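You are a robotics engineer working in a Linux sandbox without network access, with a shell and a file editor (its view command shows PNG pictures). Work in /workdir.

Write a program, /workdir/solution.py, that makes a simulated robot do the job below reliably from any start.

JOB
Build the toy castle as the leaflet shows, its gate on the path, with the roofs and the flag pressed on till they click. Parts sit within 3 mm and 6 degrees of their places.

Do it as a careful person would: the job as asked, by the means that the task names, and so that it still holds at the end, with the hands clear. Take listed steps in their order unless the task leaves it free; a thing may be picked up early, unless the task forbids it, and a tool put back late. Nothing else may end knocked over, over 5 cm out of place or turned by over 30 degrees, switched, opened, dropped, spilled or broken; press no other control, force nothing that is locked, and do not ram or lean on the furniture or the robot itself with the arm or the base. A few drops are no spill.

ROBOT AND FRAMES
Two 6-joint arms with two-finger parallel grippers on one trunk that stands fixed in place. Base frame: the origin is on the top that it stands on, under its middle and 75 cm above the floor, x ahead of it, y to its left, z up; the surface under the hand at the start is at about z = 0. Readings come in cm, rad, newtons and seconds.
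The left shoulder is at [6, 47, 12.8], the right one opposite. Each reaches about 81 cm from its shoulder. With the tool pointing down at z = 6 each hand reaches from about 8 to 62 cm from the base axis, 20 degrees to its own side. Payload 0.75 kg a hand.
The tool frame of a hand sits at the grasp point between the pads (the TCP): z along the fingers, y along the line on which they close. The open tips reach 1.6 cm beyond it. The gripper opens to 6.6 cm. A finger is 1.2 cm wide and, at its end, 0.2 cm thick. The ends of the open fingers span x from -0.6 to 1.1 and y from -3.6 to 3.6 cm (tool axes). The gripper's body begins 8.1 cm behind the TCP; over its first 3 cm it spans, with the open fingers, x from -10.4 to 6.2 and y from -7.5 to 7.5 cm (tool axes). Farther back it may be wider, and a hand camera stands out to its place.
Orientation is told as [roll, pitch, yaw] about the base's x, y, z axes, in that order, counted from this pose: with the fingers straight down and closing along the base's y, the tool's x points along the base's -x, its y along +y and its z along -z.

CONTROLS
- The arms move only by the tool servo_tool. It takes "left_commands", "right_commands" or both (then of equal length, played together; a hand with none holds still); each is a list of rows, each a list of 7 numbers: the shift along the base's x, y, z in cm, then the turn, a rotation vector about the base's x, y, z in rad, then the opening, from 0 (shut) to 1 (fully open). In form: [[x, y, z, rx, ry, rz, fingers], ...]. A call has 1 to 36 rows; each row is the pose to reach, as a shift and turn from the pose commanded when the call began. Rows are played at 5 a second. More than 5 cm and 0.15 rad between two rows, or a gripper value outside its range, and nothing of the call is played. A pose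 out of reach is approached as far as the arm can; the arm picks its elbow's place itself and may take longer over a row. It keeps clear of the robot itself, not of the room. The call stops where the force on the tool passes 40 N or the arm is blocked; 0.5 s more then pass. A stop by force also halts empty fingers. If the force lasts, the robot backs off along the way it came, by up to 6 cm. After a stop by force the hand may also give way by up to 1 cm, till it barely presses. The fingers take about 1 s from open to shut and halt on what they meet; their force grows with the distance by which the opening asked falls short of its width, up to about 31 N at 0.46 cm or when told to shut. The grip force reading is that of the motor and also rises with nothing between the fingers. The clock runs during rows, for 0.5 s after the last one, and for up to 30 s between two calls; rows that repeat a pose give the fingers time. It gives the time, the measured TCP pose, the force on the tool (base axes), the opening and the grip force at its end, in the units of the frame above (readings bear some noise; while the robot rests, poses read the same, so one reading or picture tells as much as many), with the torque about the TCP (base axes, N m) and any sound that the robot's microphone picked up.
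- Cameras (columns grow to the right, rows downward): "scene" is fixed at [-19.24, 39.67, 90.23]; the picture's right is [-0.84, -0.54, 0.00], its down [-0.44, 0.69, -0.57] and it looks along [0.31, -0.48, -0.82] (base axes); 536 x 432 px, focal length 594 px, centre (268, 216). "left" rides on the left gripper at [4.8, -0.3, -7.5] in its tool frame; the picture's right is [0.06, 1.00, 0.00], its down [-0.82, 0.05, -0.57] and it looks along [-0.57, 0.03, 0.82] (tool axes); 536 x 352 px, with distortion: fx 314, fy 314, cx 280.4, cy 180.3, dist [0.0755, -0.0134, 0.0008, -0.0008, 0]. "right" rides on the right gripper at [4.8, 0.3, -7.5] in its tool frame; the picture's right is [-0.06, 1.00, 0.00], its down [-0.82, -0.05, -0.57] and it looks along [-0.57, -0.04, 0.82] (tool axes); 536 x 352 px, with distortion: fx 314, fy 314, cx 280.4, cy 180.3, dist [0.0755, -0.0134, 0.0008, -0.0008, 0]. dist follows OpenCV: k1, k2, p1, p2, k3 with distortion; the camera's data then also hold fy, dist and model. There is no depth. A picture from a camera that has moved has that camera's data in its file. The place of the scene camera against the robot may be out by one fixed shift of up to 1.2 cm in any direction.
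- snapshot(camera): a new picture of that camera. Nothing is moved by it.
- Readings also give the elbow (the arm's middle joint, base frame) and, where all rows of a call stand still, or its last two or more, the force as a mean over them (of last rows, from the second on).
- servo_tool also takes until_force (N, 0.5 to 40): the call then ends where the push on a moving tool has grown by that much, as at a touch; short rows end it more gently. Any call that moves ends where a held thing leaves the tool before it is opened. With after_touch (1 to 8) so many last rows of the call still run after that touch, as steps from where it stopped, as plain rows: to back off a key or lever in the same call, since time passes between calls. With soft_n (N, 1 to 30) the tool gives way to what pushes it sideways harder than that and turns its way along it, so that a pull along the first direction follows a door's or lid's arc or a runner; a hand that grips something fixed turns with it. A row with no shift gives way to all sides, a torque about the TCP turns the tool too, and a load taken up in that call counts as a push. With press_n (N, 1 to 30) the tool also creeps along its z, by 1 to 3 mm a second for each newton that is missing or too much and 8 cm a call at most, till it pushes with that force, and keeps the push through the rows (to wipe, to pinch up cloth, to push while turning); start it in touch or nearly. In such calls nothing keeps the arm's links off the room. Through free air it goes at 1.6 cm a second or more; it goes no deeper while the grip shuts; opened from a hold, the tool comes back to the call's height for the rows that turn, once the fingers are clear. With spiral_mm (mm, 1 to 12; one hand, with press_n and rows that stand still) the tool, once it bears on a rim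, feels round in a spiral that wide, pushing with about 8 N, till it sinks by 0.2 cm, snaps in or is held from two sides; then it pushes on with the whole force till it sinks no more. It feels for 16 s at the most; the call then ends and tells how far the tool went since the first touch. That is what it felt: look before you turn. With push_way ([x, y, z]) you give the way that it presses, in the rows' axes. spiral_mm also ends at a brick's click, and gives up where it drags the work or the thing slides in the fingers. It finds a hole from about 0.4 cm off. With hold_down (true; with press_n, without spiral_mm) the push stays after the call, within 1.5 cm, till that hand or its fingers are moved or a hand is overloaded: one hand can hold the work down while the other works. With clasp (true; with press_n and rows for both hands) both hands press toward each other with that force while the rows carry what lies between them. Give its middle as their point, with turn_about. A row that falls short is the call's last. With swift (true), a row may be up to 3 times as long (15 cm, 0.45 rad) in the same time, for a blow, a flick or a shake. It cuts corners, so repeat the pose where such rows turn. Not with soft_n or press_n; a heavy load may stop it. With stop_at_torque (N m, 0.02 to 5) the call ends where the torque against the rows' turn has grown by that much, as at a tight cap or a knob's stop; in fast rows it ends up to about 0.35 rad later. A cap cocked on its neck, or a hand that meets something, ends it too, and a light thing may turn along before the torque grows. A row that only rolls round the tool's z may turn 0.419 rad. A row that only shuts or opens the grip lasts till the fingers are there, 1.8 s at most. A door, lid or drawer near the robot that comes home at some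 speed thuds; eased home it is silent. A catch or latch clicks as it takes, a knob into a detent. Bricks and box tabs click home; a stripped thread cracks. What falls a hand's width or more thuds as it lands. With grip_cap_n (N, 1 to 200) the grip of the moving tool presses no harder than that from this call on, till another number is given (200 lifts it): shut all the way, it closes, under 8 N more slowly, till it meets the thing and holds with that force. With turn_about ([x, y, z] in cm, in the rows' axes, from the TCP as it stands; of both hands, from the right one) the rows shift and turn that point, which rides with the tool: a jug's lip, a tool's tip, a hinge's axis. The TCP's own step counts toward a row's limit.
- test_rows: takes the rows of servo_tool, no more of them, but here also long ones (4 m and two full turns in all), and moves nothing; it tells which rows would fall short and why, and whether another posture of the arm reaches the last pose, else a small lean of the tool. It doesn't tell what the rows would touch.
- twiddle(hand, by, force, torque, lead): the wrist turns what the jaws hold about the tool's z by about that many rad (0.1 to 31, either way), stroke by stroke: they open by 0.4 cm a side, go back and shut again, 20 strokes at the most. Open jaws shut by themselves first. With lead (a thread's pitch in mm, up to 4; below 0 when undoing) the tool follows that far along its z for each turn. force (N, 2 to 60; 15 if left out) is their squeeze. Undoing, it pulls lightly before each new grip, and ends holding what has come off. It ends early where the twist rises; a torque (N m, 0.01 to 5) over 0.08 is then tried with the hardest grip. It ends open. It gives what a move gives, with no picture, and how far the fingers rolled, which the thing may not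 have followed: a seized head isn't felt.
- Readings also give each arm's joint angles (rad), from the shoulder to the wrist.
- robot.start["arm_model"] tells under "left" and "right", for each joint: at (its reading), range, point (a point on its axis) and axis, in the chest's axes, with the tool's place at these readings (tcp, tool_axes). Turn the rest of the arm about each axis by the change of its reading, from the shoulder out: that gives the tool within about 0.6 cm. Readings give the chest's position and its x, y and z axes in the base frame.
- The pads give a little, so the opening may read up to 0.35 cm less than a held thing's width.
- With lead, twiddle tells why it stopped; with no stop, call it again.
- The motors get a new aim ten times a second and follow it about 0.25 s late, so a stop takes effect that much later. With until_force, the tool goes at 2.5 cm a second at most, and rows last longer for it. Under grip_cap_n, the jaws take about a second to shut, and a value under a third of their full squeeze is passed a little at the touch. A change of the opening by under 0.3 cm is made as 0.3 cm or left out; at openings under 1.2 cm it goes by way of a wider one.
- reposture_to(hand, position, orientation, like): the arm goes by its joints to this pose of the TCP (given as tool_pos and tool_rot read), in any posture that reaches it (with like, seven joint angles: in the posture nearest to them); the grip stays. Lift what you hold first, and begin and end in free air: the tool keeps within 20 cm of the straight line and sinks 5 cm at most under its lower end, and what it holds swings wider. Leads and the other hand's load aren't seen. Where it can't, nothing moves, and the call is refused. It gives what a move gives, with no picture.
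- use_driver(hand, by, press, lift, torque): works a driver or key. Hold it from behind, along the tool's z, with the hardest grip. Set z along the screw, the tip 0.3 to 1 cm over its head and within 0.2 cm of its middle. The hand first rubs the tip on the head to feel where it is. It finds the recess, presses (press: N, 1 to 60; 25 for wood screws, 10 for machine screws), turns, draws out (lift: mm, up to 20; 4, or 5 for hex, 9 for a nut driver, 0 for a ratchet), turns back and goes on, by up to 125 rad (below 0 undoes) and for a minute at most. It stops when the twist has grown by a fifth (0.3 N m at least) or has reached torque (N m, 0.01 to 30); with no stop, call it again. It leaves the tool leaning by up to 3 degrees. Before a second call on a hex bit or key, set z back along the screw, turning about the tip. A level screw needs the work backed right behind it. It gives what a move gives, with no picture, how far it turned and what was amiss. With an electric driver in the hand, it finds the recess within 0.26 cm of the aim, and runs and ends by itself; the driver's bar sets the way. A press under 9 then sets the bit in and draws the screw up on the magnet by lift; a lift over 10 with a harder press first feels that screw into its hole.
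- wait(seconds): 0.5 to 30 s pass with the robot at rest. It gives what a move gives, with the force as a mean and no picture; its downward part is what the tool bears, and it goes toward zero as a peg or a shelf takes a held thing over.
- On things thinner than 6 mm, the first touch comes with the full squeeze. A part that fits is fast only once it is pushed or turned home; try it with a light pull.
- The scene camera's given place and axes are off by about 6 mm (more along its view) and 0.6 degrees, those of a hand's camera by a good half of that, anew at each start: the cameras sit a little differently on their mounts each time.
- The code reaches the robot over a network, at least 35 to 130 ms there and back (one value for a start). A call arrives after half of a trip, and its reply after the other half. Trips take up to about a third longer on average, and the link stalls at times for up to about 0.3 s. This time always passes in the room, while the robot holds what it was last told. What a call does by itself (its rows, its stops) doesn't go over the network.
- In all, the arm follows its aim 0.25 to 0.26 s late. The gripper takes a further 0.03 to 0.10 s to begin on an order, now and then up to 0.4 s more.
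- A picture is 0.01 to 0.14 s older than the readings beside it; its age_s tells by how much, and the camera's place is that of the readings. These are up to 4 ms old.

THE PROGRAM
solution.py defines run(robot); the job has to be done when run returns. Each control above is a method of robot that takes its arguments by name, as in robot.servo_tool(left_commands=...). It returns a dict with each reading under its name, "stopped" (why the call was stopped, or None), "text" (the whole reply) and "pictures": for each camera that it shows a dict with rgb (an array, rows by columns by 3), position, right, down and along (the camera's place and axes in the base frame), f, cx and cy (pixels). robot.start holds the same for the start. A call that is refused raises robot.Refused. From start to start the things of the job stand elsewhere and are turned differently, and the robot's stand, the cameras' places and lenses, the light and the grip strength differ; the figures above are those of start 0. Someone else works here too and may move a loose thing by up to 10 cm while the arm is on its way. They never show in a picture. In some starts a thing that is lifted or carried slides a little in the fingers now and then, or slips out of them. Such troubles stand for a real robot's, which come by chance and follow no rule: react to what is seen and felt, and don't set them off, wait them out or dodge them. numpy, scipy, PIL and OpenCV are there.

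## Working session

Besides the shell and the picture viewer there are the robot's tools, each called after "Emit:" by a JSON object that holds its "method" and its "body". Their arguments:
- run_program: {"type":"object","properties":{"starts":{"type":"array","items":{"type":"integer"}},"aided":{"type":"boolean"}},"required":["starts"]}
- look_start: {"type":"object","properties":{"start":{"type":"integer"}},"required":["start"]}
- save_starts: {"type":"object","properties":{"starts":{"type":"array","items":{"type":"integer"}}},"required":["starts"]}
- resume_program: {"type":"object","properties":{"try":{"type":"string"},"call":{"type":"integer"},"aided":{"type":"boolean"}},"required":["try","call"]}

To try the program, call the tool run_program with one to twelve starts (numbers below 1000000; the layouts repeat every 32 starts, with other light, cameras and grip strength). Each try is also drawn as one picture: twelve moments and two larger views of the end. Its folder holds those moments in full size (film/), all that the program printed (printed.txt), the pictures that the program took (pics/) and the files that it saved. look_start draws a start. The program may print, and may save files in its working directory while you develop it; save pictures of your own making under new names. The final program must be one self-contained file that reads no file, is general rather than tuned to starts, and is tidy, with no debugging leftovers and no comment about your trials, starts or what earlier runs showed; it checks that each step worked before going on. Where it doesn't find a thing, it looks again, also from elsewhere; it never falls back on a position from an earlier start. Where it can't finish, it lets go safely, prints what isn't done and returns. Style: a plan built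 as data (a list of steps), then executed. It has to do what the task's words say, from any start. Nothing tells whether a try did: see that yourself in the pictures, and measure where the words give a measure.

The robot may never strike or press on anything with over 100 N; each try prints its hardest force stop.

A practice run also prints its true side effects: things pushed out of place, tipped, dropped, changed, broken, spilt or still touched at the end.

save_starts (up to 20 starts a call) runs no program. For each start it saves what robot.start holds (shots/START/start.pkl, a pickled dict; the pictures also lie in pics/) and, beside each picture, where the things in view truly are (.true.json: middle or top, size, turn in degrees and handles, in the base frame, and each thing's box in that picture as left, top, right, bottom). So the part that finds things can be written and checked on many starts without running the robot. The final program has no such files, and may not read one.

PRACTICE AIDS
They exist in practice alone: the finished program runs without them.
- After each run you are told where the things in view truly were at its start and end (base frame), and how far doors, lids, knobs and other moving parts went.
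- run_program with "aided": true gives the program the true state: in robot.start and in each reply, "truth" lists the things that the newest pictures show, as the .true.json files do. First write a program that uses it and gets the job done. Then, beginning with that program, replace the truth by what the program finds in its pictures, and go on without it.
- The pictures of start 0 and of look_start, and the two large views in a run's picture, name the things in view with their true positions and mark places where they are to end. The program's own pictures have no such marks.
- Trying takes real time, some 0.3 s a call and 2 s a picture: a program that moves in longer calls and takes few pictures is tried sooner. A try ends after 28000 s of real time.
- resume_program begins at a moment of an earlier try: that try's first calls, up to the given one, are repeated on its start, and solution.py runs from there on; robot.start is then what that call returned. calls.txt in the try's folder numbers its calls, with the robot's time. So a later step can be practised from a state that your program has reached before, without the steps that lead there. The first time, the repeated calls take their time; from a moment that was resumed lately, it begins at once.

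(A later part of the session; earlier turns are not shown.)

```bash
cd /workdir && wc -l src/* dev/*.py && cat dev/mk.sh dev/ex14.py dev/exbase.py
```

```text
    20 src/00_head.py
   239 src/10_geometry.py
   143 src/20_shapes.py
    73 src/30_chain.py
    55 src/35_body.py
   183 src/40_arm.py
    31 src/45_colour.py
   280 src/50_view.py
    43 src/55_calibration.py
   214 src/60_room.py
    99 src/65_parts.py
    52 src/70_plan.py
   157 src/75_choice.py
   343 src/78_finder.py
   300 src/80_builder.py
     3 dev/base.py
    42 dev/dims.py
    30 dev/dims2.py
    26 dev/ex1.py
    22 dev/ex10.py
    19 dev/ex11.py
    42 dev/ex12.py
     7 dev/ex13.py
    18 dev/ex14.py
    55 dev/ex2.py
    27 dev/ex3.py
    30 dev/ex4.py
    32 dev/ex5.py
    38 dev/ex6.py
    15 dev/ex7.py
    18 dev/ex8.py
     9 dev/ex9.py
    44 dev/exbase.py
    99 dev/fit0.py
    13 dev/grid.py
    21 dev/hy.py
    51 dev/kin.py
    10 dev/lay.py
     5 dev/lib.py
    12 dev/mont.py
     9 dev/plot.py
    24 dev/sv.py
    11 dev/t1.py
    14 dev/t10.py
    20 dev/t11.py
    52 dev/t12.py
    22 dev/t13.py
    34 dev/t14.py
    14 dev/t15.py
    36 dev/t16.py
    16 dev/t17.py
     7 dev/t18.py
     9 dev/t19.py
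    12 dev/t2.py
    12 dev/t20.py
     5 dev/t21.py
     7 dev/t22.py
    11 dev/t23.py
    26 dev/t24.py
     8 dev/t25.py
    10 dev/t26.py
    13 dev/t27.py
    27 dev/t28.py
    12 dev/t29.py
    18 dev/t3.py
    15 dev/t30.py
     8 dev/t31.py
     7 dev/t32.py
    31 dev/t4.py
    19 dev/t5.py
    15 dev/t6.py
    36 dev/t7.py
    16 dev/t8.py
     8 dev/t9.py
    31 dev/util.py
  3535 total
#!/bin/bash
cd /workdir; cat src/*.py dev/util.py dev/exbase.py "$@" > solution.py; python3 -m py_compile solution.py
def go(F,b,last=99):
    import traceback; room=F.room; robot=room.robot
    for n in range(16):
        if len(b.built)>len(PLAN): break
        print('SAVED',n,'t',max(a.reply['time'] for a in room.arms),'cpu',round(time.process_time())); keep=F.views; F.views=[]; save((F,b),f's{n}.pkl',robot)
        try: b.go_on()
        except Trouble as t:
            print('TROUBLE',t)
            try: b.withdraw(); F.review(b.scene)
            except Exception: print(traceback.format_exc()); return
        except Exception: print(traceback.format_exc()); return
def run(robot):
    import traceback
    room=Room(robot); F=Finder(room)
    try: F.survey()
    except Exception: print(traceback.format_exc()); return
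    print('edges',room.edges,'things',len(room.things),'views',len(F.views)); save(F,'survey.pkl',robot)
    go(F,Builder(room))
NM={'castle base':BASE,'short tower':SHORT_TOWER,'tall tower':TALL_TOWER,'castle wall':WALL,'gate wall':GATE,'portcullis':PORTCULLIS,'tower roof':DARK_ROOF,'slotted board':BOARD,'toy flag':FLAG,'leaflet':LEAFLET}
def from_truth(room,truth):
    for t in truth:
        if t['name'] not in NM: continue
        T=truth_pose(t); k=NM[t['name']]
        if k in(FLAG,GATE) and t['tilt']>60:
            T=placed(*t['centre'],t['yaw']*DEG)@pose(turn=(PI/2,0,0))@pose(-k.shape.solid.middle); T[2,3]=.64 if k is FLAG else .8
        room.things.append(Thing(k,T))
    room.base=[t for t in room.things if t.kind is BASE][0]
def truth_of(st):
    import glob,json; out=[]
    for f in glob.glob(f'/workdir/shots/{st}/pics/*.true.json'):
        for t in json.load(open(f))['things']:
            if not any(t['name']==u['name'] and t['centre']==u['centre'] for u in out): out.append(t)
    return out
def _mod():
    import types; m=types.ModuleType('<run_path>'); m.__dict__.update(globals()); sys.modules['<run_path>']=m
KEYS={'stopped','text','time','chest position','chest axes','pictures','truth'}|{s+k for s in('left','right') for k in('_tool_pos','_tool_rot','_wrist_force','_moment','_width','_grasp_force','_joint angles','_elbow')}
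def extra(r): return {k:v for k,v in r.items() if k not in KEYS and 'mean force' not in k and 'allow' not in k and v is not None} or ''
def TRACE(a,T,point,behind):
    off=apply(a.hand.pose,point)-apply(T,point); print(f'      {off[0]*10:5.1f} {off[1]*10:5.1f} z{off[2]*10:6.1f} b{behind*10:4.1f} P{a.push():5.1f}/{a.free_push or 0:4.1f}',(rotvec(a.hand.pose[:3,:3]@T[:3,:3].T)*1000).round(0),extra(a.reply))
IMS=[]
def SHOW(tag,views,things,room,*more):
    print(f'   [{len(IMS)}] t{views[0].arm.reply["time"]:.0f}',tag,*more)
    for v in views:
        im=draw(v,things,3,things[:1],400,room.things,40 if tag=='watch' else 15); cv2.putText(im,f'{len(IMS)} {tag} {v.arm.side}',(3,14),0,.5,(0,255,255),1)
        cv2.imwrite(f'im{len(IMS):03d}.jpg',im); IMS.append(0)
def NOTE(F,point,f):
    t=f.thing; print(f'  note {point[:2].round(0)} {f.merit:.2f} lead {f.lead:.0f}',t and t.kind.name,t and six(t.pose),'views',len(F.views))
KN={k.name:k for k in list(NM.values())+[RED_ROOF]}
class P(pickle.Pickler):
    def persistent_id(self,o):
        if isinstance(o,Kind): return ('k',o.name)
        if isinstance(o,Shape): return ('s',[k.name for k in KN.values() if k.shape is o][0])
        if o is self.robot: return ('r',0)
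class U(pickle.Unpickler):
    def persistent_load(self,p): return KN[p[1]] if p[0]=='k' else KN[p[1]].shape if p[0]=='s' else self.robot
    def find_class(self,m,n): return globals()[n] if m in('<run_path>','__main__') else super().find_class(m,n)
def save(b,name,robot=None):
    _mod(); p=P(open(name,'wb')); p.robot=robot or b.room.robot; p.dump(b)
View.__getstate__=lambda s:{k:v for k,v in s.__dict__.items() if k in('arm','hand','valid','screens','lens','camera','q','rgb','truth','tag','time')}
View.__setstate__=lambda s,d:s.__dict__.update(d,tints={})
def load(robot,name):
    u=U(open(name,'rb')); u.robot=robot; return u.load()
```

```bash
cd /workdir && cat src/00_head* src/10_geometry* src/20_shapes* src/30_chain*
```

```text
"""Builds the toy castle of the leaflet with a two-armed robot.

Lengths are in cm and angles in rad. A pose is a 4 x 4 matrix.
"""
import itertools
from dataclasses import dataclass, field
from functools import cached_property

import cv2
import numpy as np
from scipy.linalg import block_diag
from scipy.optimize import least_squares
from scipy.sparse.csgraph import dijkstra
from scipy.spatial import ConvexHull, cKDTree
from scipy.spatial.transform import Rotation

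cv2.setNumThreads(1)
PI = np.pi
DEG = PI / 180
X, Y, Z = np.eye(3)


# ---------------------------------------------------------------- poses

def unit(v):
    v = np.asarray(v, float)
    return v / (np.linalg.norm(v, axis=-1, keepdims=True) + 1e-12)


def cross(a, b):
    a, b = np.asarray(a, float), np.asarray(b, float)
    return a[..., [1, 2, 0]] * b[..., [2, 0, 1]] - a[..., [2, 0, 1]] * b[..., [1, 2, 0]]


def wrap(angle, period=2 * PI):
    return (angle + period / 2) % period - period / 2


def pose(position=(0, 0, 0), turn=(0, 0, 0)):
    """The pose with this position and rotation vector."""
    T = np.eye(4)
    T[:3, :3] = cv2.Rodrigues(np.array(turn, float))[0]
    T[:3, 3] = position
    return T


def frame(position, x, y, z):
    T = np.eye(4)
    T[:3] = np.column_stack([x, y, z, position])
    return T


def squared(T):
    """The pose with its axes made exactly square."""
    u, _, v = np.linalg.svd(T[:3, :3])
    return frame(T[:3, 3], *(u @ v).T)


def placed(x=0.0, y=0.0, z=0.0, yaw=0.0):
    return pose((x, y, z), (0, 0, yaw))


def inv(T):
    out = np.eye(4)
    out[:3, :3] = T[:3, :3].T
    out[:3, 3] = -T[:3, :3].T @ T[:3, 3]
    return out


def apply(T, points):
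    return np.asarray(points, float) @ T[:3, :3].T + T[:3, 3]


def rotvec(R):
    sine = np.array([R[2, 1] - R[1, 2], R[0, 2] - R[2, 0], R[1, 0] - R[0, 1]]) / 2
    cosine = (R[0, 0] + R[1, 1] + R[2, 2] - 1) / 2
    if cosine < -0.9:
        return Rotation.from_matrix(R[:3, :3]).as_rotvec()
    length = np.sqrt(sine @ sine) + 1e-15
    return sine * np.arctan2(length, cosine) / length


def twist(T):
    """Position and rotation vector of a pose, as six numbers."""
    return np.concatenate([T[:3, 3], rotvec(T)])


def untwist(six):
    return pose(six[:3], six[3:])


def shifted(T, by):
    out = T.copy()
    out[..., :3, 3] += by
    return out


def gap(A, B):
    """Distance and angle between two poses."""
    six = twist(inv(A) @ B)
    return np.linalg.norm(six[:3]), np.linalg.norm(six[3:])


def yaw_of(T):
    return np.arctan2(T[1, 0], T[0, 0])


def skew(v):
    return np.array([[0, -v[2], v[1]], [v[2], 0, -v[0]], [-v[1], v[0], 0]])


def adjoint(T):
    """Carries a small motion, told in the frame T, over to the frame in which T is told."""
    out = np.zeros((6, 6))
    out[:3, :3] = out[3:, 3:] = T[:3, :3]
    out[:3, 3:] = skew(T[:3, 3]) @ T[:3, :3]
    return out


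class Node:
    """A frame that rides on another one, or stands in the room."""

    def __init__(self, local, parent=None):
        self.local, self.parent = local, parent

    @property
    def pose(self):
        return self.local if self.parent is None else self.parent.pose @ self.local

    def put(self, T, parent=None):
        self.local, self.parent = T if parent is None else inv(parent.pose) @ T, parent

    def lineage(self):
        return [self] + ([] if self.parent is None else self.parent.lineage())


# ---------------------------------------------------------------- solids

def box(x0, x1, y0, y1, z0, z1):
    return np.array(list(itertools.product((x0, x1), (y0, y1), (z0, z1))), float)


def prism(outline, z0, z1):
    return np.array([(x, y, z) for x, y in outline for z in (z0, z1)], float)


def plate(outline, y0, y1):
    return np.array([(x, y, z) for x, z in outline for y in (y0, y1)], float)


def ring(radius, z, sides, start=0.0):
    angles = start + np.arange(sides) * 2 * PI / sides
    return np.column_stack([radius * np.cos(angles), radius * np.sin(angles), np.full(sides, z)])


def hexagon(half_width, z, start=0.0):
    return ring(half_width / np.cos(PI / 6), z, 6, start)


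def planes_of(corners):
    """The faces of the convex hull, as rows (a, b, c, d) with ax + by + cz + d < 0 inside."""
    faces = []
    for face in ConvexHull(corners).equations:
        if not any(np.abs(face - other).max() < 1e-5 for other in faces):
            faces.append(face)
    return np.array(faces)


def clipped(corners, normal, limit):
    """The part of a convex solid with normal . p <= limit."""
    height = corners @ np.asarray(normal, float) - limit
    kept = [p for p, h in zip(corners, height) if h <= 1e-9]
    for i, j in itertools.combinations(range(len(corners)), 2):
        if height[i] * height[j] < -1e-12:
            kept.append(corners[i] + (corners[j] - corners[i]) * height[i] / (height[i] - height[j]))
    kept = np.unique(np.round(kept, 9), axis=0)
    return kept[ConvexHull(kept).vertices]


class Solid:
    """A union of convex pieces, each given by its corners."""

    def __init__(self, pieces):
        self.pieces = [np.asarray(piece, float) for piece in pieces]
        self.faces = [planes_of(piece) for piece in self.pieces]
        self.planes = np.vstack(self.faces)
        self.first = np.cumsum([0] + [len(f) for f in self.faces[:-1]])
        self.corners = np.vstack(self.pieces)
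        self.low, self.high = self.corners.min(0), self.corners.max(0)
        self.middle = (self.low + self.high) / 2
        self.radius = np.linalg.norm(self.corners - self.middle, axis=1).max()

    def distance(self, points):
        """A lower bound of each point's distance, negative inside."""
        height = points @ self.planes[:, :3].T + self.planes[:, 3]
        return np.maximum.reduceat(height, self.first, axis=1).min(axis=1)

    def hides(self, eye, points, grown=-0.015):
        """Tells for each point whether the solid, grown by so much, lies between it and the eye."""
        hidden = np.zeros(len(points), bool)
        rays = points - eye
        along = np.clip(rays @ (self.middle - eye) / (rays ** 2).sum(1), 0, 1)
        near = np.linalg.norm(eye + along[:, None] * rays - self.middle, axis=1) < self.radius + 0.3
        if near.any():
            slope = rays[near] @ self.planes[:, :3].T
            slope[np.abs(slope) < 1e-9] = 1e-9
            t = (grown - self.planes[:, :3] @ eye - self.planes[:, 3]) / slope
            enter = np.maximum.reduceat(np.where(slope < 0, t, 0.0), self.first, axis=1)
            leave = np.minimum.reduceat(np.where(slope > 0, t, 1.0), self.first, axis=1)
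            hidden[near] = (np.maximum(enter, 0) < np.minimum(leave, 1)).any(axis=1)
        return hidden

    def creases(self, spacing):
        """Points along the outer edges: rows of position, direction and the two faces' normals."""
        rows = []
        for piece, faces in zip(self.pieces, self.faces):
            on = np.abs(piece @ faces[:, :3].T + faces[:, 3]) < 1e-5
            for i, j in itertools.combinations(range(len(faces)), 2):
                ends = piece[on[:, i] & on[:, j]]
                if len(ends) >= 2:
                    way = unit(cross(faces[i, :3], faces[j, :3]))
                    a, b = ends[np.argmin(ends @ way)], ends[np.argmax(ends @ way)]
                    rows += [np.r_[p, way, faces[i, :3], faces[j, :3]] for p in along_line(a, b, spacing)]
        rows = np.array(rows)
        point, way, one, other = np.split(rows, 4, axis=1)
        beside = [0.01 * one - 0.01 * cross(one, way), 0.01 * other + 0.01 * cross(other, way),
                  0.01 * (one + other)]
        beside += [0.01 * one + 0.01 * cross(one, way), 0.01 * other - 0.01 * cross(other, way)]
        free = np.all([self.distance(point + step) > 0 for step in beside], axis=0)
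        return rows[free]

    def skin(self, spacing):
        """Points spread over the surface, for telling collisions."""
        points = [self.corners]
        for piece in self.pieces:
            for a, b, c in piece[ConvexHull(piece).simplices]:
                n = int(np.ceil(max(np.linalg.norm(a - b), np.linalg.norm(b - c), np.linalg.norm(c - a)) / spacing))
                i, j = np.triu_indices(n + 1)
                points.append(a + np.outer(i, b - a) / n + np.outer(n - j, c - a) / n)
        points = np.vstack(points)
        points = points[self.distance(points) > -0.01]
        return points[np.sort(np.unique(np.round(points / (0.7 * spacing)), axis=0, return_index=True)[1])]


class Cloud:
    """Points on a moving solid that are to stay so much farther from things than is asked."""

    def __init__(self, points, extra=0.0):
        self.points, self.extra = points, extra
        self.middle = (points.min(0) + points.max(0)) / 2
        self.radius = np.linalg.norm(points - self.middle, axis=1).max()


def along_line(a, b, spacing):
    length = np.linalg.norm(b - a)
    if length < 0.21:
        return np.zeros((0, 3))
    n = max(1, int(round(length / spacing)))
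    return a + np.outer((np.arange(n) + 0.5) / n, b - a)


# ---------------------------------------------------------------- the toy's parts
# Each part has its origin in the middle of its foot and z up, as it stands in the castle.

class Shape:
    """What a kind of thing looks like: its solid and points along the edges that a camera sees."""

    def __init__(self, colour, pieces, painted=(), spacing=0.25, bulk=None, hides=True):
        self.colour, self.spacing, self.hides = colour, spacing, hides
        self.solid = Solid(pieces)
        self.bulk = Solid(bulk or [self.solid.corners[ConvexHull(self.solid.corners).vertices]])
        rows = self.solid.creases(spacing)
        twins = [j for i, j in cKDTree(rows[:, :3]).query_pairs(0.75 * spacing)
                 if abs(rows[i, 3:6] @ rows[j, 3:6]) > 0.999
                 and np.linalg.norm(cross(rows[i, :3] - rows[j, :3], rows[i, 3:6])) < 0.01]
        rows = np.delete(rows, twins, axis=0)
        self.painted = np.zeros(len(rows), bool)
        for outline, normal in painted:
            for a, b in zip(outline, np.roll(outline, 1, axis=0)):
                points = along_line(a, b, spacing)
                rows = np.vstack([rows] + [np.r_[p, unit(b - a), normal, normal] for p in points])
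        self.painted = np.arange(len(rows)) >= len(self.painted)
        self.points, self.ways, self.one, self.other = np.split(rows, 4, axis=1)
        self.rounded = ((self.one * self.other).sum(1) > 0.9) & ~self.painted

    @cached_property
    def cloud(self):
        return Cloud(self.bulk.skin(0.8))

    @cached_property
    def body(self):
        """Points spread through the solid."""
        random, pieces = np.random.default_rng(0), self.solid.pieces
        areas = np.array([ConvexHull(piece).area for piece in pieces])
        return np.array([random.dirichlet(np.full(len(pieces[k]), 2 / len(pieces[k]))) @ pieces[k]
                         for k in random.choice(len(pieces), 60, p=areas / areas.sum())])

    def halo(self, eye, by):
        """Points that lie by so much outside the outline as it is seen from the eye."""
        rays = self.points - eye
        which = np.flatnonzero((rays * self.one).sum(1) * (rays * self.other).sum(1) < 0)
        which = which[::1 + len(which) // 150]
        out = unit(cross(rays[which], self.ways[which]))
        out *= np.sign((out * (self.one + self.other)[which]).sum(1, keepdims=True))
        points = self.points[which] + by * out
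        points = points[~self.solid.hides(eye, 3 * points - 2 * eye, min(by / 2, 0.25))]
        return points[::1 + len(points) // 70]


def tower_shape(height, windows, half=2.2, groove=0.35, depth=0.6, mouth=0.05, foot=0.2, inset=0.02, ww=0.345, wh=1.12, wp=0.45):
    """A hexagonal tower; its two grooves lie 30 degrees to either side of x."""
    body = np.vstack([hexagon(half, foot), hexagon(half, height)])
    sides = []
    for angle in (-PI / 6, PI / 6):
        out, across = placed(yaw=angle)[:3, :2].T
        sides.append([[(out, half - depth)]] + [
            [(-s * across, -groove), (out - s * across, half - groove - mouth)] for s in (-1, 1)])
    pieces = [np.vstack([hexagon(half - inset, 0), hexagon(half - inset, foot)])]
    for a, b in ((0, 0), (0, 2), (1, 0), (1, 1), (2, 1), (2, 2)):
        piece = body
        for normal, limit in sides[0][a] + sides[1][b]:
            piece = clipped(piece, normal, limit)
        pieces.append(piece)
    painted = []
    for angle, sill in itertools.product(np.arange(90, 271, 60) * DEG, windows):
        outline = [(half, y, sill + z) for y, z in ((-ww, 0), (ww, 0), (ww, wh), (0, wh + wp), (-ww, wh))]
        painted.append((apply(placed(yaw=angle), outline), placed(yaw=angle)[:3, 0]))
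    return Shape("grey", pieces, painted)


def base_shape(span=13.0, rim=3.2, socket=2.275, top=1.33, floor=0.5, pw=1.5, p0=-6.8, p1=-0.8, pz=0.06):
    """The green plate; the path leaves it toward -y."""
    middles = ring(span / np.sqrt(3), 0, 3, PI / 2)
    outline = np.vstack([hexagon(rim, 0, PI / 2) + middle for middle in middles])[:, :2]
    outline = outline[ConvexHull(outline).vertices]
    pieces = [prism(outline, 0, top), prism(outline, 0, floor)]
    for middle in middles:
        pieces[0] = clipped(pieces[0], unit(middle), np.linalg.norm(middle) - 1.2 * socket)
        corner = clipped(prism(outline, 0, top), -unit(middle), -3.0)
        pieces += [clipped(corner, -out, -out @ middle - socket) for out in ring(1, 0, 6)]
    path = np.array([(-pw, p0, top), (pw, p0, top), (pw, p1, top), (-pw, p1, top)])
    return Shape("green", pieces, [(path + (0, 0, pz), (0, 0, 1))], spacing=0.35, hides=False)


PATH = Solid([box(-1.5, 1.5, -6.8, -0.8, 1.3, 1.4)])


def wall_shape(half=4.8, thick=0.3, body=4.5, top=5.3, merlon=0.485, pitch=1.7):
    pieces = [box(-half, half, -thick, thick, 0, body)]
    pieces += [box(k * pitch - merlon, k * pitch + merlon, -thick, thick, 0, top) for k in range(-2, 3)]
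    return Shape("tan", pieces)


def gate_shape(half=4.8, thick=0.3, body=4.5, top=5.3, m0=2.915, m1=3.885, wide=2.5, deep=0.8, high=5.8,
               slot=1.75, gap=0.21, arch=1.3, spring=2.62):
    pieces = []
    for s in (-1, 1):
        pieces += [box(s * wide, s * half, -thick, thick, 0, body), box(s * m0, s * m1, -thick, thick, 0, top),
                   box(s * slot, s * wide, -deep, deep, 0, high), box(s * arch, s * wide, -deep, -gap, 0, high),
                   box(s * arch, s * wide, gap, deep, 0, high)]
        angles = np.linspace(0, PI, 7)
        bow = np.column_stack([arch * np.cos(angles), spring + arch * np.sin(angles)])
        pieces += [plate([a, b, (a[0], high), (b[0], high)], s * gap, s * deep) for a, b in zip(bow, bow[1:])]
    bulk = [box(-half, half, -thick, thick, 0, top), box(-wide, wide, -deep, deep, 0, high)]
    return Shape("tan", pieces, bulk=bulk)


def portcullis_shape():
    """Of its grille, one row of holes tells which end is which."""
    holes = [(np.array([(x + dx, s * 0.15, 1.8 + dz) for dx, dz in ((-0.24, -0.26), (0.24, -0.26), (0.24, 0.26), (-0.24, 0.26))]),
              s * Y) for x in (-1.05, -0.35, 0.35, 1.05) for s in (-1, 1)]
    return Shape("black", [box(-1.7, 1.7, -0.15, 0.15, 0, 7.4)], holes, spacing=0.15)


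def roof_shape(colour, half=2.6, skirt=0.9, top=4.9, crown=0.01, pin=0.0, pin_top=4.9):
    pieces = [np.vstack([hexagon(half, 0), hexagon(half, skirt), hexagon(crown, top)])]
    if pin:
        pieces.append(np.vstack([ring(pin, top, 16), ring(pin, pin_top, 16)]))
    return Shape(colour, pieces)


def flag_shape(cup=0.64, cup_top=1.1, neck=1.45, pole=0.24, high=5.2, f0=3.1, f1=5.03, reach=2.93, tip=4.03, thick=0.04):
    """The pennant points along x."""
    pieces = [np.vstack([ring(cup, 0, 16), ring(cup, cup_top, 16), ring(pole, neck, 16)]),
              np.vstack([ring(pole, neck, 16), ring(pole, high, 16), ring(0.08, high + 0.2, 16)]),
              plate([(0, f0), (reach, tip), (0, f1)], -thick, thick)]
    return Shape("yellow", pieces, spacing=0.15, bulk=pieces)


def board_shape():
    """The stand in which the walls and the portcullis wait."""
    pieces = [box(-10.1, 10.1, -7.5, 7.5, 0, 0.9)]
    for s in (-1, 1):
        pieces += [box(x - 0.75, x + 0.75, y + s * 0.36, y + s * 1.1, 0.9, 2.2) for x in (-7.55, -0.25) for y in (-5, 0, 5)]
        pieces.append(box(4.75, 8.25, 4 + s * 0.21, 4 + s * 0.97, 0.9, 2.3))
    return Shape("brown", pieces, spacing=0.35, bulk=pieces + [box(5.65, 6.15, -4.4, -3.9, 0.9, 1.7)], hides=False)


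def leaflet_shape():
    """The sheet leans back from the front edge of its foot; it faces -y."""
    sheet = np.array([(x, y + more, z) for x in (-21, 21) for y, z in ((-9.65, 0), (4.5, 26.7)) for more in (0, 0.3)])
    return Shape("grey", [sheet], spacing=1.0, bulk=[np.vstack([sheet, box(-21, 21, -9.65, 9.65, 0, 0.3)])])


# ---------------------------------------------------------------- an arm's joints

def spin(axis, angle, reach=0.0):
    """Poses that turn about y or z by these angles and then go so far along the new z."""
    T = np.zeros(np.shape(angle) + (4, 4))
    T[..., range(4), range(4)] = 1
    i, j = {"y": (2, 0), "z": (0, 1)}[axis]
    T[..., i, i] = T[..., j, j] = np.cos(angle)
    T[..., j, i], T[..., i, j] = np.sin(angle), -np.sin(angle)
    T[..., :3, 3] = reach * T[..., :3, 2]
    return T


class Chain:
    """Waist, shoulder, elbow, forearm roll, wrist pitch and wrist roll, as the motors read them."""

    def __init__(self, start, side):
        model = start["arm_model"][side]
        points = np.array(model["point"])
        upper, fore = points[3] - points[1], points[5] - points[3]
        self.root = squared(frame(start["chest position"], *start["chest axes"])) @ pose(points[1])
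        self.upper, self.fore = np.linalg.norm(upper), np.linalg.norm(fore)
        self.hand = np.linalg.norm(model["tcp"] - points[5])
        self.bend = np.arctan2(upper[:2] @ unit(fore[:2]), upper[2]) - model["at"][1]
        self.inward = 1 if side == "right" else -1
        self.signs = np.array([self.inward, 1, 1, self.inward, 1, self.inward])

    def links(self, q):
        """The frames at the shoulder, the elbow, the wrist (before and after its pitch) and the tool."""
        shoulder = self.root @ spin("z", q[..., 0])
        elbow = shoulder @ spin("y", q[..., 1] + self.bend, self.upper)
        wrist = elbow @ spin("y", q[..., 2] - self.bend, self.fore) @ spin("z", q[..., 3])
        hand = wrist @ spin("y", q[..., 4])
        return shoulder, elbow, wrist, hand, hand @ spin("z", q[..., 5], self.hand)

    def tool(self, q):
        return self.links(q)[-1]

    def joints(self, T):
        """The joint angles for these poses of the tool; not a number where it is out of reach."""
        T = inv(self.root) @ T
        x, y, z = np.moveaxis(T[..., :3, 3] - self.hand * T[..., :3, 2], -1, 0)
        cos = (x * x + y * y + z * z - self.upper ** 2 - self.fore ** 2) / (2 * self.upper * self.fore)
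        elbow = np.arccos(np.where(np.abs(cos) < 1, cos, np.nan))
        lift = np.arctan2(np.hypot(x, y), z) - np.arctan2(self.fore * np.sin(elbow), self.upper + self.fore * cos)
        waist = np.arctan2(y, x)
        R = np.swapaxes(spin("z", waist) @ spin("y", lift + elbow), -1, -2) @ T
        return np.stack([waist, lift - self.bend, elbow + self.bend, np.arctan2(R[..., 1, 2], R[..., 0, 2]),
                         np.arccos(np.clip(R[..., 2, 2], -1, 1)), np.arctan2(R[..., 2, 1], -R[..., 2, 0])], axis=-1)

    def jacobian(self, q):
        """How the tool moves, in its own axes, with each joint."""
        shoulder, elbow, wrist, hand, tool = inv(self.tool(q)) @ np.array(self.links(q))
        axes = np.array([shoulder[:3, 2], shoulder[:3, 1], elbow[:3, 1], wrist[:3, 2], wrist[:3, 1], tool[:3, 2]])
        points = np.array([shoulder, shoulder, elbow, wrist, wrist, tool])[:, :3, 3]
        return np.hstack([cross(points, axes), axes]).T

    def room(self, q):
        """How far the joint that is nearest to a limit still has to go; below 0 beyond it."""
        own = q * self.signs
        out = self.upper * np.sin(q[..., 1] + self.bend) + self.fore * np.sin(q[..., 1] + q[..., 2])
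        room = np.minimum((own - JOINTS_LOW).min(axis=-1), (JOINTS_HIGH - own).min(axis=-1))
        bracket = 10.4 * -np.cos(q[..., 5]) + 2.6 * np.abs(np.sin(q[..., 5]))
        bracket = 6.0 * np.sin(q[..., 4]) + np.maximum(bracket, 0) * np.minimum(np.cos(q[..., 4]), 0) - 4.2
        bracket = np.where(q[..., 4] > PI / 2, bracket / 10, 1.0)
        return np.nan_to_num(np.min([room, (out - WRIST_NEAREST) / 25, bracket], axis=0), nan=-1.0)


JOINTS_LOW = np.array([-1.3, -1.7, 0.55, -2.6, 0.25, -3.0])
JOINTS_HIGH = np.array([1.32, 1.17, 2.9, 2.6, 2.13, 3.0])
WRIST_NEAREST = 14.5
```

```bash
cd /workdir && cat src/35_body* src/40_arm* src/45_colour*
```

```text
# ---------------------------------------------------------------- the robot's body

PAD = np.array([0.25, 0.0, 0.0])


def finger_shape(sign):
    """A finger with its inner face at y = 0, from sections of (z, half width, inner y, outer y)."""
    cuts = [box(PAD[0] - half, PAD[0] + half, sign * inner, sign * outer, z, z) for z, half, inner, outer in (
        (1.63, 0.52, 0.05, 0.27), (-2.4, 1.55, 0.35, 1.8), (-4.3, 2.5, 0.5, 2.5), (-5.6, 2.75, 0.55, 2.6),
        (-7.0, 2.0, 0.5, 2.5))]
    return Solid([np.vstack(pair) for pair in zip(cuts, cuts[1:])])


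FINGERS = {sign: finger_shape(sign) for sign in (-1, 1)}
HAND = Solid([box(-2.3, 2.7, -7.5, 7.5, -9.8, -7.0), box(-4.3, 2.7, -2.4, 2.4, -16.0, -9.0),
              box(-10.4, -4.0, -2.6, 2.6, -14.0, -8.1), box(3.7, 6.2, -1.4, 1.4, -8.8, -6.3),
              prism(ring(3.8, 0, 8)[:, :2], -23.0, -13.0)])
FOREARM = Solid([prism(ring(3.8, 0, 8)[:, :2], -33.0, 2.0)])
UPPER_ARM = Solid([prism(ring(5.5, 0, 8)[:, :2], -32.0, 3.0)])
TURRET = Solid([prism(ring(8.0, 0, 12)[:, :2], -12.8, 3.0), prism(ring(11.0, 0, 12)[:, :2], -12.8, -11.6)])
FINGER_CLOUDS = [(sign, Cloud(Solid([piece]).skin(spacing), extra)) for sign in (-1, 1)
                 for piece, spacing, extra in zip(FINGERS[sign].pieces, (0.45, 0.9, 1.2, 1.2), (0, 0.2, 0.3, 0.4))]
HAND_CLOUDS = [Cloud(Solid([piece]).skin(1.8), 0.8) for piece in HAND.pieces]
FOREARM_CLOUD = Cloud(FOREARM.skin(4.0), 1.5)


def gripper(width):
    """The solids of a hand with their poses in the tool's frame."""
    return [(FINGERS[sign], pose((0, sign * width / 2, 0))) for sign in (-1, 1)] + [(HAND, np.eye(4))]


def hand_clouds(tools, widths):
    fingers = {sign: shifted(tools, tools[:, :3, 1] * np.reshape(widths, (-1, 1)) * sign / 2) for sign in (-1, 1)}
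    return [(cloud, fingers[sign]) for sign, cloud in FINGER_CLOUDS] + [(cloud, tools) for cloud in HAND_CLOUDS]


def clearance(movers, obstacles, enough):
    """For each of the poses that the moving clouds take, how far they are from the obstacles, up to enough."""
    middles = np.array([poses[:, :3, :3] @ cloud.middle + poses[:, :3, 3] for cloud, poses in movers])
    reach = np.array([[cloud.radius + cloud.extra + enough] for cloud, _ in movers])
    least = np.full(middles.shape[1], float(enough))
    for solid, T in obstacles:
        back = inv(T)
        near = solid.distance(apply(back, middles.reshape(-1, 3))).reshape(middles.shape[:2]) < reach
        for k in np.flatnonzero(near.any(axis=1)):
            cloud, poses = movers[k]
            which = near[k] & (least > -0.3)
            if which.any():
                there = back @ poses[which]
                points = cloud.points @ np.swapaxes(there[:, :3, :3], 1, 2) + there[:, None, :3, 3]
                apart = solid.distance(points.reshape(-1, 3)).reshape(len(there), -1).min(axis=1)
                least[which] = np.minimum(least[which], apart - cloud.extra)
    return least


# ---------------------------------------------------------------- an arm

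TOOL_DOWN = np.diag([-1.0, 1.0, -1.0])
WIDEST = 6.6


class Trouble(Exception):
    """A step did not go as planned."""


class Arm:
    """Moves one arm and knows where its hand truly is."""

    def __init__(self, robot, side):
        self.robot, self.side = robot, side
        self.chain = Chain(robot.start, side)
        self.offsets = np.zeros(6)
        self.opening, self.held, self.white = 1.0, None, None
        self.clicked, self.free_push = False, None
        self.note(robot.start)
        self.mount = inv(self.chain.tool(self.q)) @ camera_pose(robot.start["pictures"][side])
        self.eye, self.lens = self.mount, Lens(robot.start["pictures"][side])
        self.aim = self.idle_aim()

    # -- where it is

    def note(self, reply):
        """Takes in the readings of a reply."""
        self.reply = reply
        self.width = reply[f"{self.side}_width"]
        self.clicked = self.clicked or "click" in str(reply.get("sound", ""))
        turn = Rotation.from_euler("xyz", reply[f"{self.side}_tool_rot"]).as_matrix() @ TOOL_DOWN
        read = frame(reply[f"{self.side}_tool_pos"], *turn.T)
        q = np.delete(reply[f"{self.side}_joint angles"], 2) * self.chain.signs
        weights = np.array([0.1] * 3 + [1.0] * 3)
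        rows = np.vstack([self.chain.jacobian(q) * weights[:, None], np.eye(6)])
        off = np.r_[twist(inv(self.chain.tool(q)) @ read) * weights, np.zeros(6)]
        self.stand(q + np.linalg.lstsq(rows, off, rcond=None)[0])

    def stand(self, q):
        self.q, self.hand = q, Node(self.tool(q))
        if self.held:
            self.held.parent = self.hand

    def tool(self, q):
        return self.chain.tool(q + self.offsets)

    def joints(self, T):
        return self.chain.joints(T) - self.offsets

    def solids(self, q=None):
        """The arm's solids with their poses, as it stands or at these joint angles."""
        shoulder, elbow, wrist, _, tool = self.chain.links((self.q if q is None else q) + self.offsets)
        return [(TURRET, shoulder), (UPPER_ARM, elbow), (FOREARM, wrist)] + [
            (solid, tool @ T) for solid, T in gripper(self.width)]

    def push(self):
        """The upward force on the tool that would explain the shoulder's torque, friction included."""
        shoulder = self.chain.links(self.q)[0]
        lever = self.chain.tool(self.q)[:3, 3] - shoulder[:3, 3]
        torque = cross(lever, self.reply[f"{self.side}_wrist_force"]) + 100 * np.array(self.reply[f"{self.side}_moment"])
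        return torque @ shoulder[:3, 1] / (cross(lever, Z) @ shoulder[:3, 1])

    # -- moving

    def lag(self, q, way):
        """How far the command has to lead each joint against weight and friction when it goes that way."""
        shoulder, elbow, wrist, _, tool = self.chain.links(q)
        weight = apply(tool, (-1, 0, -11))
        lever = [cross(weight - T[:3, 3], (0, 0, -1)) @ T[:3, axis] for T, axis in (
            (shoulder, 2), (shoulder, 1), (elbow, 1), (wrist, 2), (wrist, 1), (tool, 2))]
        friction = np.array([3.2, 8 + 0.2 * abs(lever[1]), 7.5, 2.0, 2.5, 3.3])
        return (friction * way - np.array([0, 0.52, 0.12, 1.0, 0.4, 0]) * lever) / 1000

    def idle_aim(self):
        """The aim at which the arm stays where it is and presses on nothing."""
        return self.chain.tool(self.q + self.lag(self.q, 0))

    def send(self, aims, **options):
        """Plays these commanded poses; tells whether all of them were played."""
        for first in range(0, len(aims), 36):
            part = aims[first:first + 36]
            rows = [[*(T[:3, 3] - self.aim[:3, 3]), *rotvec(T[:3, :3] @ self.aim[:3, :3].T), self.opening]
                    for T in part]
            self.note(self.robot.servo_tool(**{f"{self.side}_commands": np.round(rows, 5).tolist()}, **options))
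            self.aim = part[-1]
            if self.reply["stopped"] or any("out of reach" in key for key in self.reply):
                self.aim = self.idle_aim()
                return False
        return True

    def follow(self, path, stride=4.0, rest=1, **options):
        """Goes through these joint angles, by at most so many cm a row."""
        aims, at, last, self.free_push = [], self.q, self.chain.joints(self.aim), None
        if not np.abs(last - at).max() < 0.3:
            last = at
        for q in path:
            ahead = q + self.lag(q, np.clip((q - at) / 0.0015, -1, 1))
            for count in itertools.count(1):
                poses = self.chain.tool(np.linspace(last, ahead, count + 1))
                steps = np.array([gap(A, B) for A, B in zip([(aims or [self.aim])[-1], *poses[1:]], poses[1:])])
                if (steps.max(0) < (stride, 0.14)).all() or count > 80:
                    break
            aims, at, last = aims + list(poses[1:]), q, ahead
        return self.send(aims + aims[-1:] * rest, **options)

    def line(self, T, spacing=2.0):
        """The joint angles along the straight way from where the tool is to this pose."""
        here = self.hand.pose
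        turn, shift = rotvec(inv(here) @ T), T[:3, 3] - here[:3, 3]
        count = 1 + int(max(np.linalg.norm(shift) / spacing, np.linalg.norm(turn) / 0.1))
        return self.joints(np.array([shifted(here @ pose(turn=turn * k / count), shift * k / count)
                                     for k in range(1, count + 1)]))

    def slide(self, T, stride=1.5):
        path = self.line(T)
        if self.chain.room(path).min() < -0.04:
            raise Trouble("the way is out of reach")
        if not self.follow(path, stride):
            raise Trouble(f"the {self.side} arm was stopped: {self.reply['stopped'] or 'out of reach'}")

    def steer(self, T, point, drop=None, askew=0.011):
        """One correction that brings this point of the tool toward its place at that pose.

        With drop, the aim sinks by so much, whatever the height of the pose. The tool is turned
        only if it stands more askew than told.
        """
        here = self.hand.pose
        turn = rotvec(T[:3, :3] @ here[:3, :3].T)
        turn = 0.7 * np.clip(turn, -0.05, 0.05) * (np.linalg.norm(turn) > askew)
        off = np.clip(apply(T, point) - apply(here, point), -0.5, 0.5)
        if drop is not None:
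            off[2] = -drop
        aim = pose(turn=turn) @ self.aim
        if not self.send([shifted(aim, apply(self.aim, point) + off - apply(aim, point))]):
            raise Trouble(f"the {self.side} arm was stopped: {self.reply['stopped'] or 'out of reach'}")

    def above(self, T, point):
        """How far this point of the tool is over its place at that pose, and how far beside it."""
        off = apply(self.hand.pose, point) - apply(T, point)
        return off[2], np.hypot(*off[:2])

    def lower(self, T, point, stride, within=np.inf, firm=7.0):
        """Sinks step by step to the height of a pose while this point of the tool is kept over its place.

        It lingers while the point is farther aside than within. It tells whether it got down;
        it ends early where the hand has stopped and pushes so firmly.
        """
        behind, lingered = 0.0, 0
        for _ in range(150):
            height, aside = self.above(T, point)
            more = self.push() - (self.push() if self.free_push is None else self.free_push)
            if height < 0.06 or behind > 1.3 + firm / 15 or (behind > 0.35 and more > firm):
                break
            lingered = lingered + 1 if aside > within and lingered < 4 and behind < 0.3 else 0
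            drop = 0.02 if lingered else min(stride, max(0.6 * height, 0.1 + behind / 3))
            self.steer(T, point, drop + min(behind / 4, 0.1), 0.025 if within < np.inf else 0.011)
            sunk = height - self.above(T, point)[0]
            behind = max(0.0, behind + drop + min(behind / 4, 0.1) - sunk)
            if sunk > 0.06 and (self.free_push is None or self.free_push < self.push() < self.free_push + 3):
                self.free_push = self.push()
            TRACE(self, T, point, behind)  #DEV
        return height < 0.06

    def press(self, force):
        """Presses straight down with this force."""
        self.send([self.aim] * 12, press_n=force, push_way=[0, 0, -1])
        print("   pressed", force, self.hand.pose[:3, 3], self.push(), self.reply["text"])  #DEV
        self.aim = self.idle_aim()

    def jaws(self, width):
        self.opening = float(np.clip(width / WIDEST, 0, 1))
        self.send([self.aim] * 3)

    def look(self, screens):
        """A new picture of the hand's camera."""
        picture = self.robot.snapshot(camera=self.side)["pictures"][self.side]
        q = self.chain.joints(camera_pose(picture) @ inv(self.mount))
        if np.abs(q - self.q).max() < 0.05:
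            self.stand(q)
        return View(picture, self, screens + self.solids()[:2])


# ---------------------------------------------------------------- colours
# A colour is told against the table's, as log(red / green) and log(blue / green). It runs from
# one tint to another with some spread, and between two logs of brightness.

COLOURS = {
    "table": ((0.0, 0.01), (0.01, -0.015), 0.017, (-0.9, 0.5)),
    "grey": ((0.02, -0.085), (0.10, -0.10), 0.022, (-1.3, 0.3)),
    "green": ((-0.27, -0.48), (-0.46, -0.8), 0.07, (-1.8, 0.1)),
    "tan": ((0.14, -0.28), (0.29, -0.58), 0.035, (-1.5, 0.4)),
    "brown": ((0.31, -0.26), (0.38, -0.42), 0.03, (-1.5, 0.0)),
    "dark": ((0.44, -0.11), (0.57, -0.15), 0.05, (-2.0, -0.7)),
    "red": ((0.75, -0.09), (1.35, -0.22), 0.09, (-1.7, 0.1)),
    "yellow": ((0.27, -0.8), (0.45, -1.7), 0.09, (-1.2, 0.3)),
    "black": ((0.02, -0.02), (0.14, -0.1), 0.05, (-5.0, -1.5)),
}


def colour_bits(rgb, white):
    """For each pixel, one bit for each colour that it may be."""
    soft = cv2.GaussianBlur(rgb.astype(np.float32), (0, 0), 0.9) + 1
    red, green, blue = cv2.split(np.log(soft / np.float32(white)))
    a, b, light, noise = red - green, blue - green, (red + green + blue) / 3, (1.2 / soft[..., 1]) ** 2
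    costs = []
    for (a0, b0), (a1, b1), spread, (dim, bright) in COLOURS.values():
        along = np.clip(((a - a0) * (a1 - a0) + (b - b0) * (b1 - b0)) / ((a1 - a0) ** 2 + (b1 - b0) ** 2), 0, 1)
        off = ((a - a0 - along * (a1 - a0)) ** 2 + (b - b0 - along * (b1 - b0)) ** 2) / (spread ** 2 + noise)
        costs.append(off + ((light - np.clip(light, dim, bright)) / 0.15) ** 2)
    limit = np.minimum(np.min(costs, axis=0) + 2, 14)
    return sum((cost < limit).astype(np.uint16) << k for k, cost in enumerate(costs))
```

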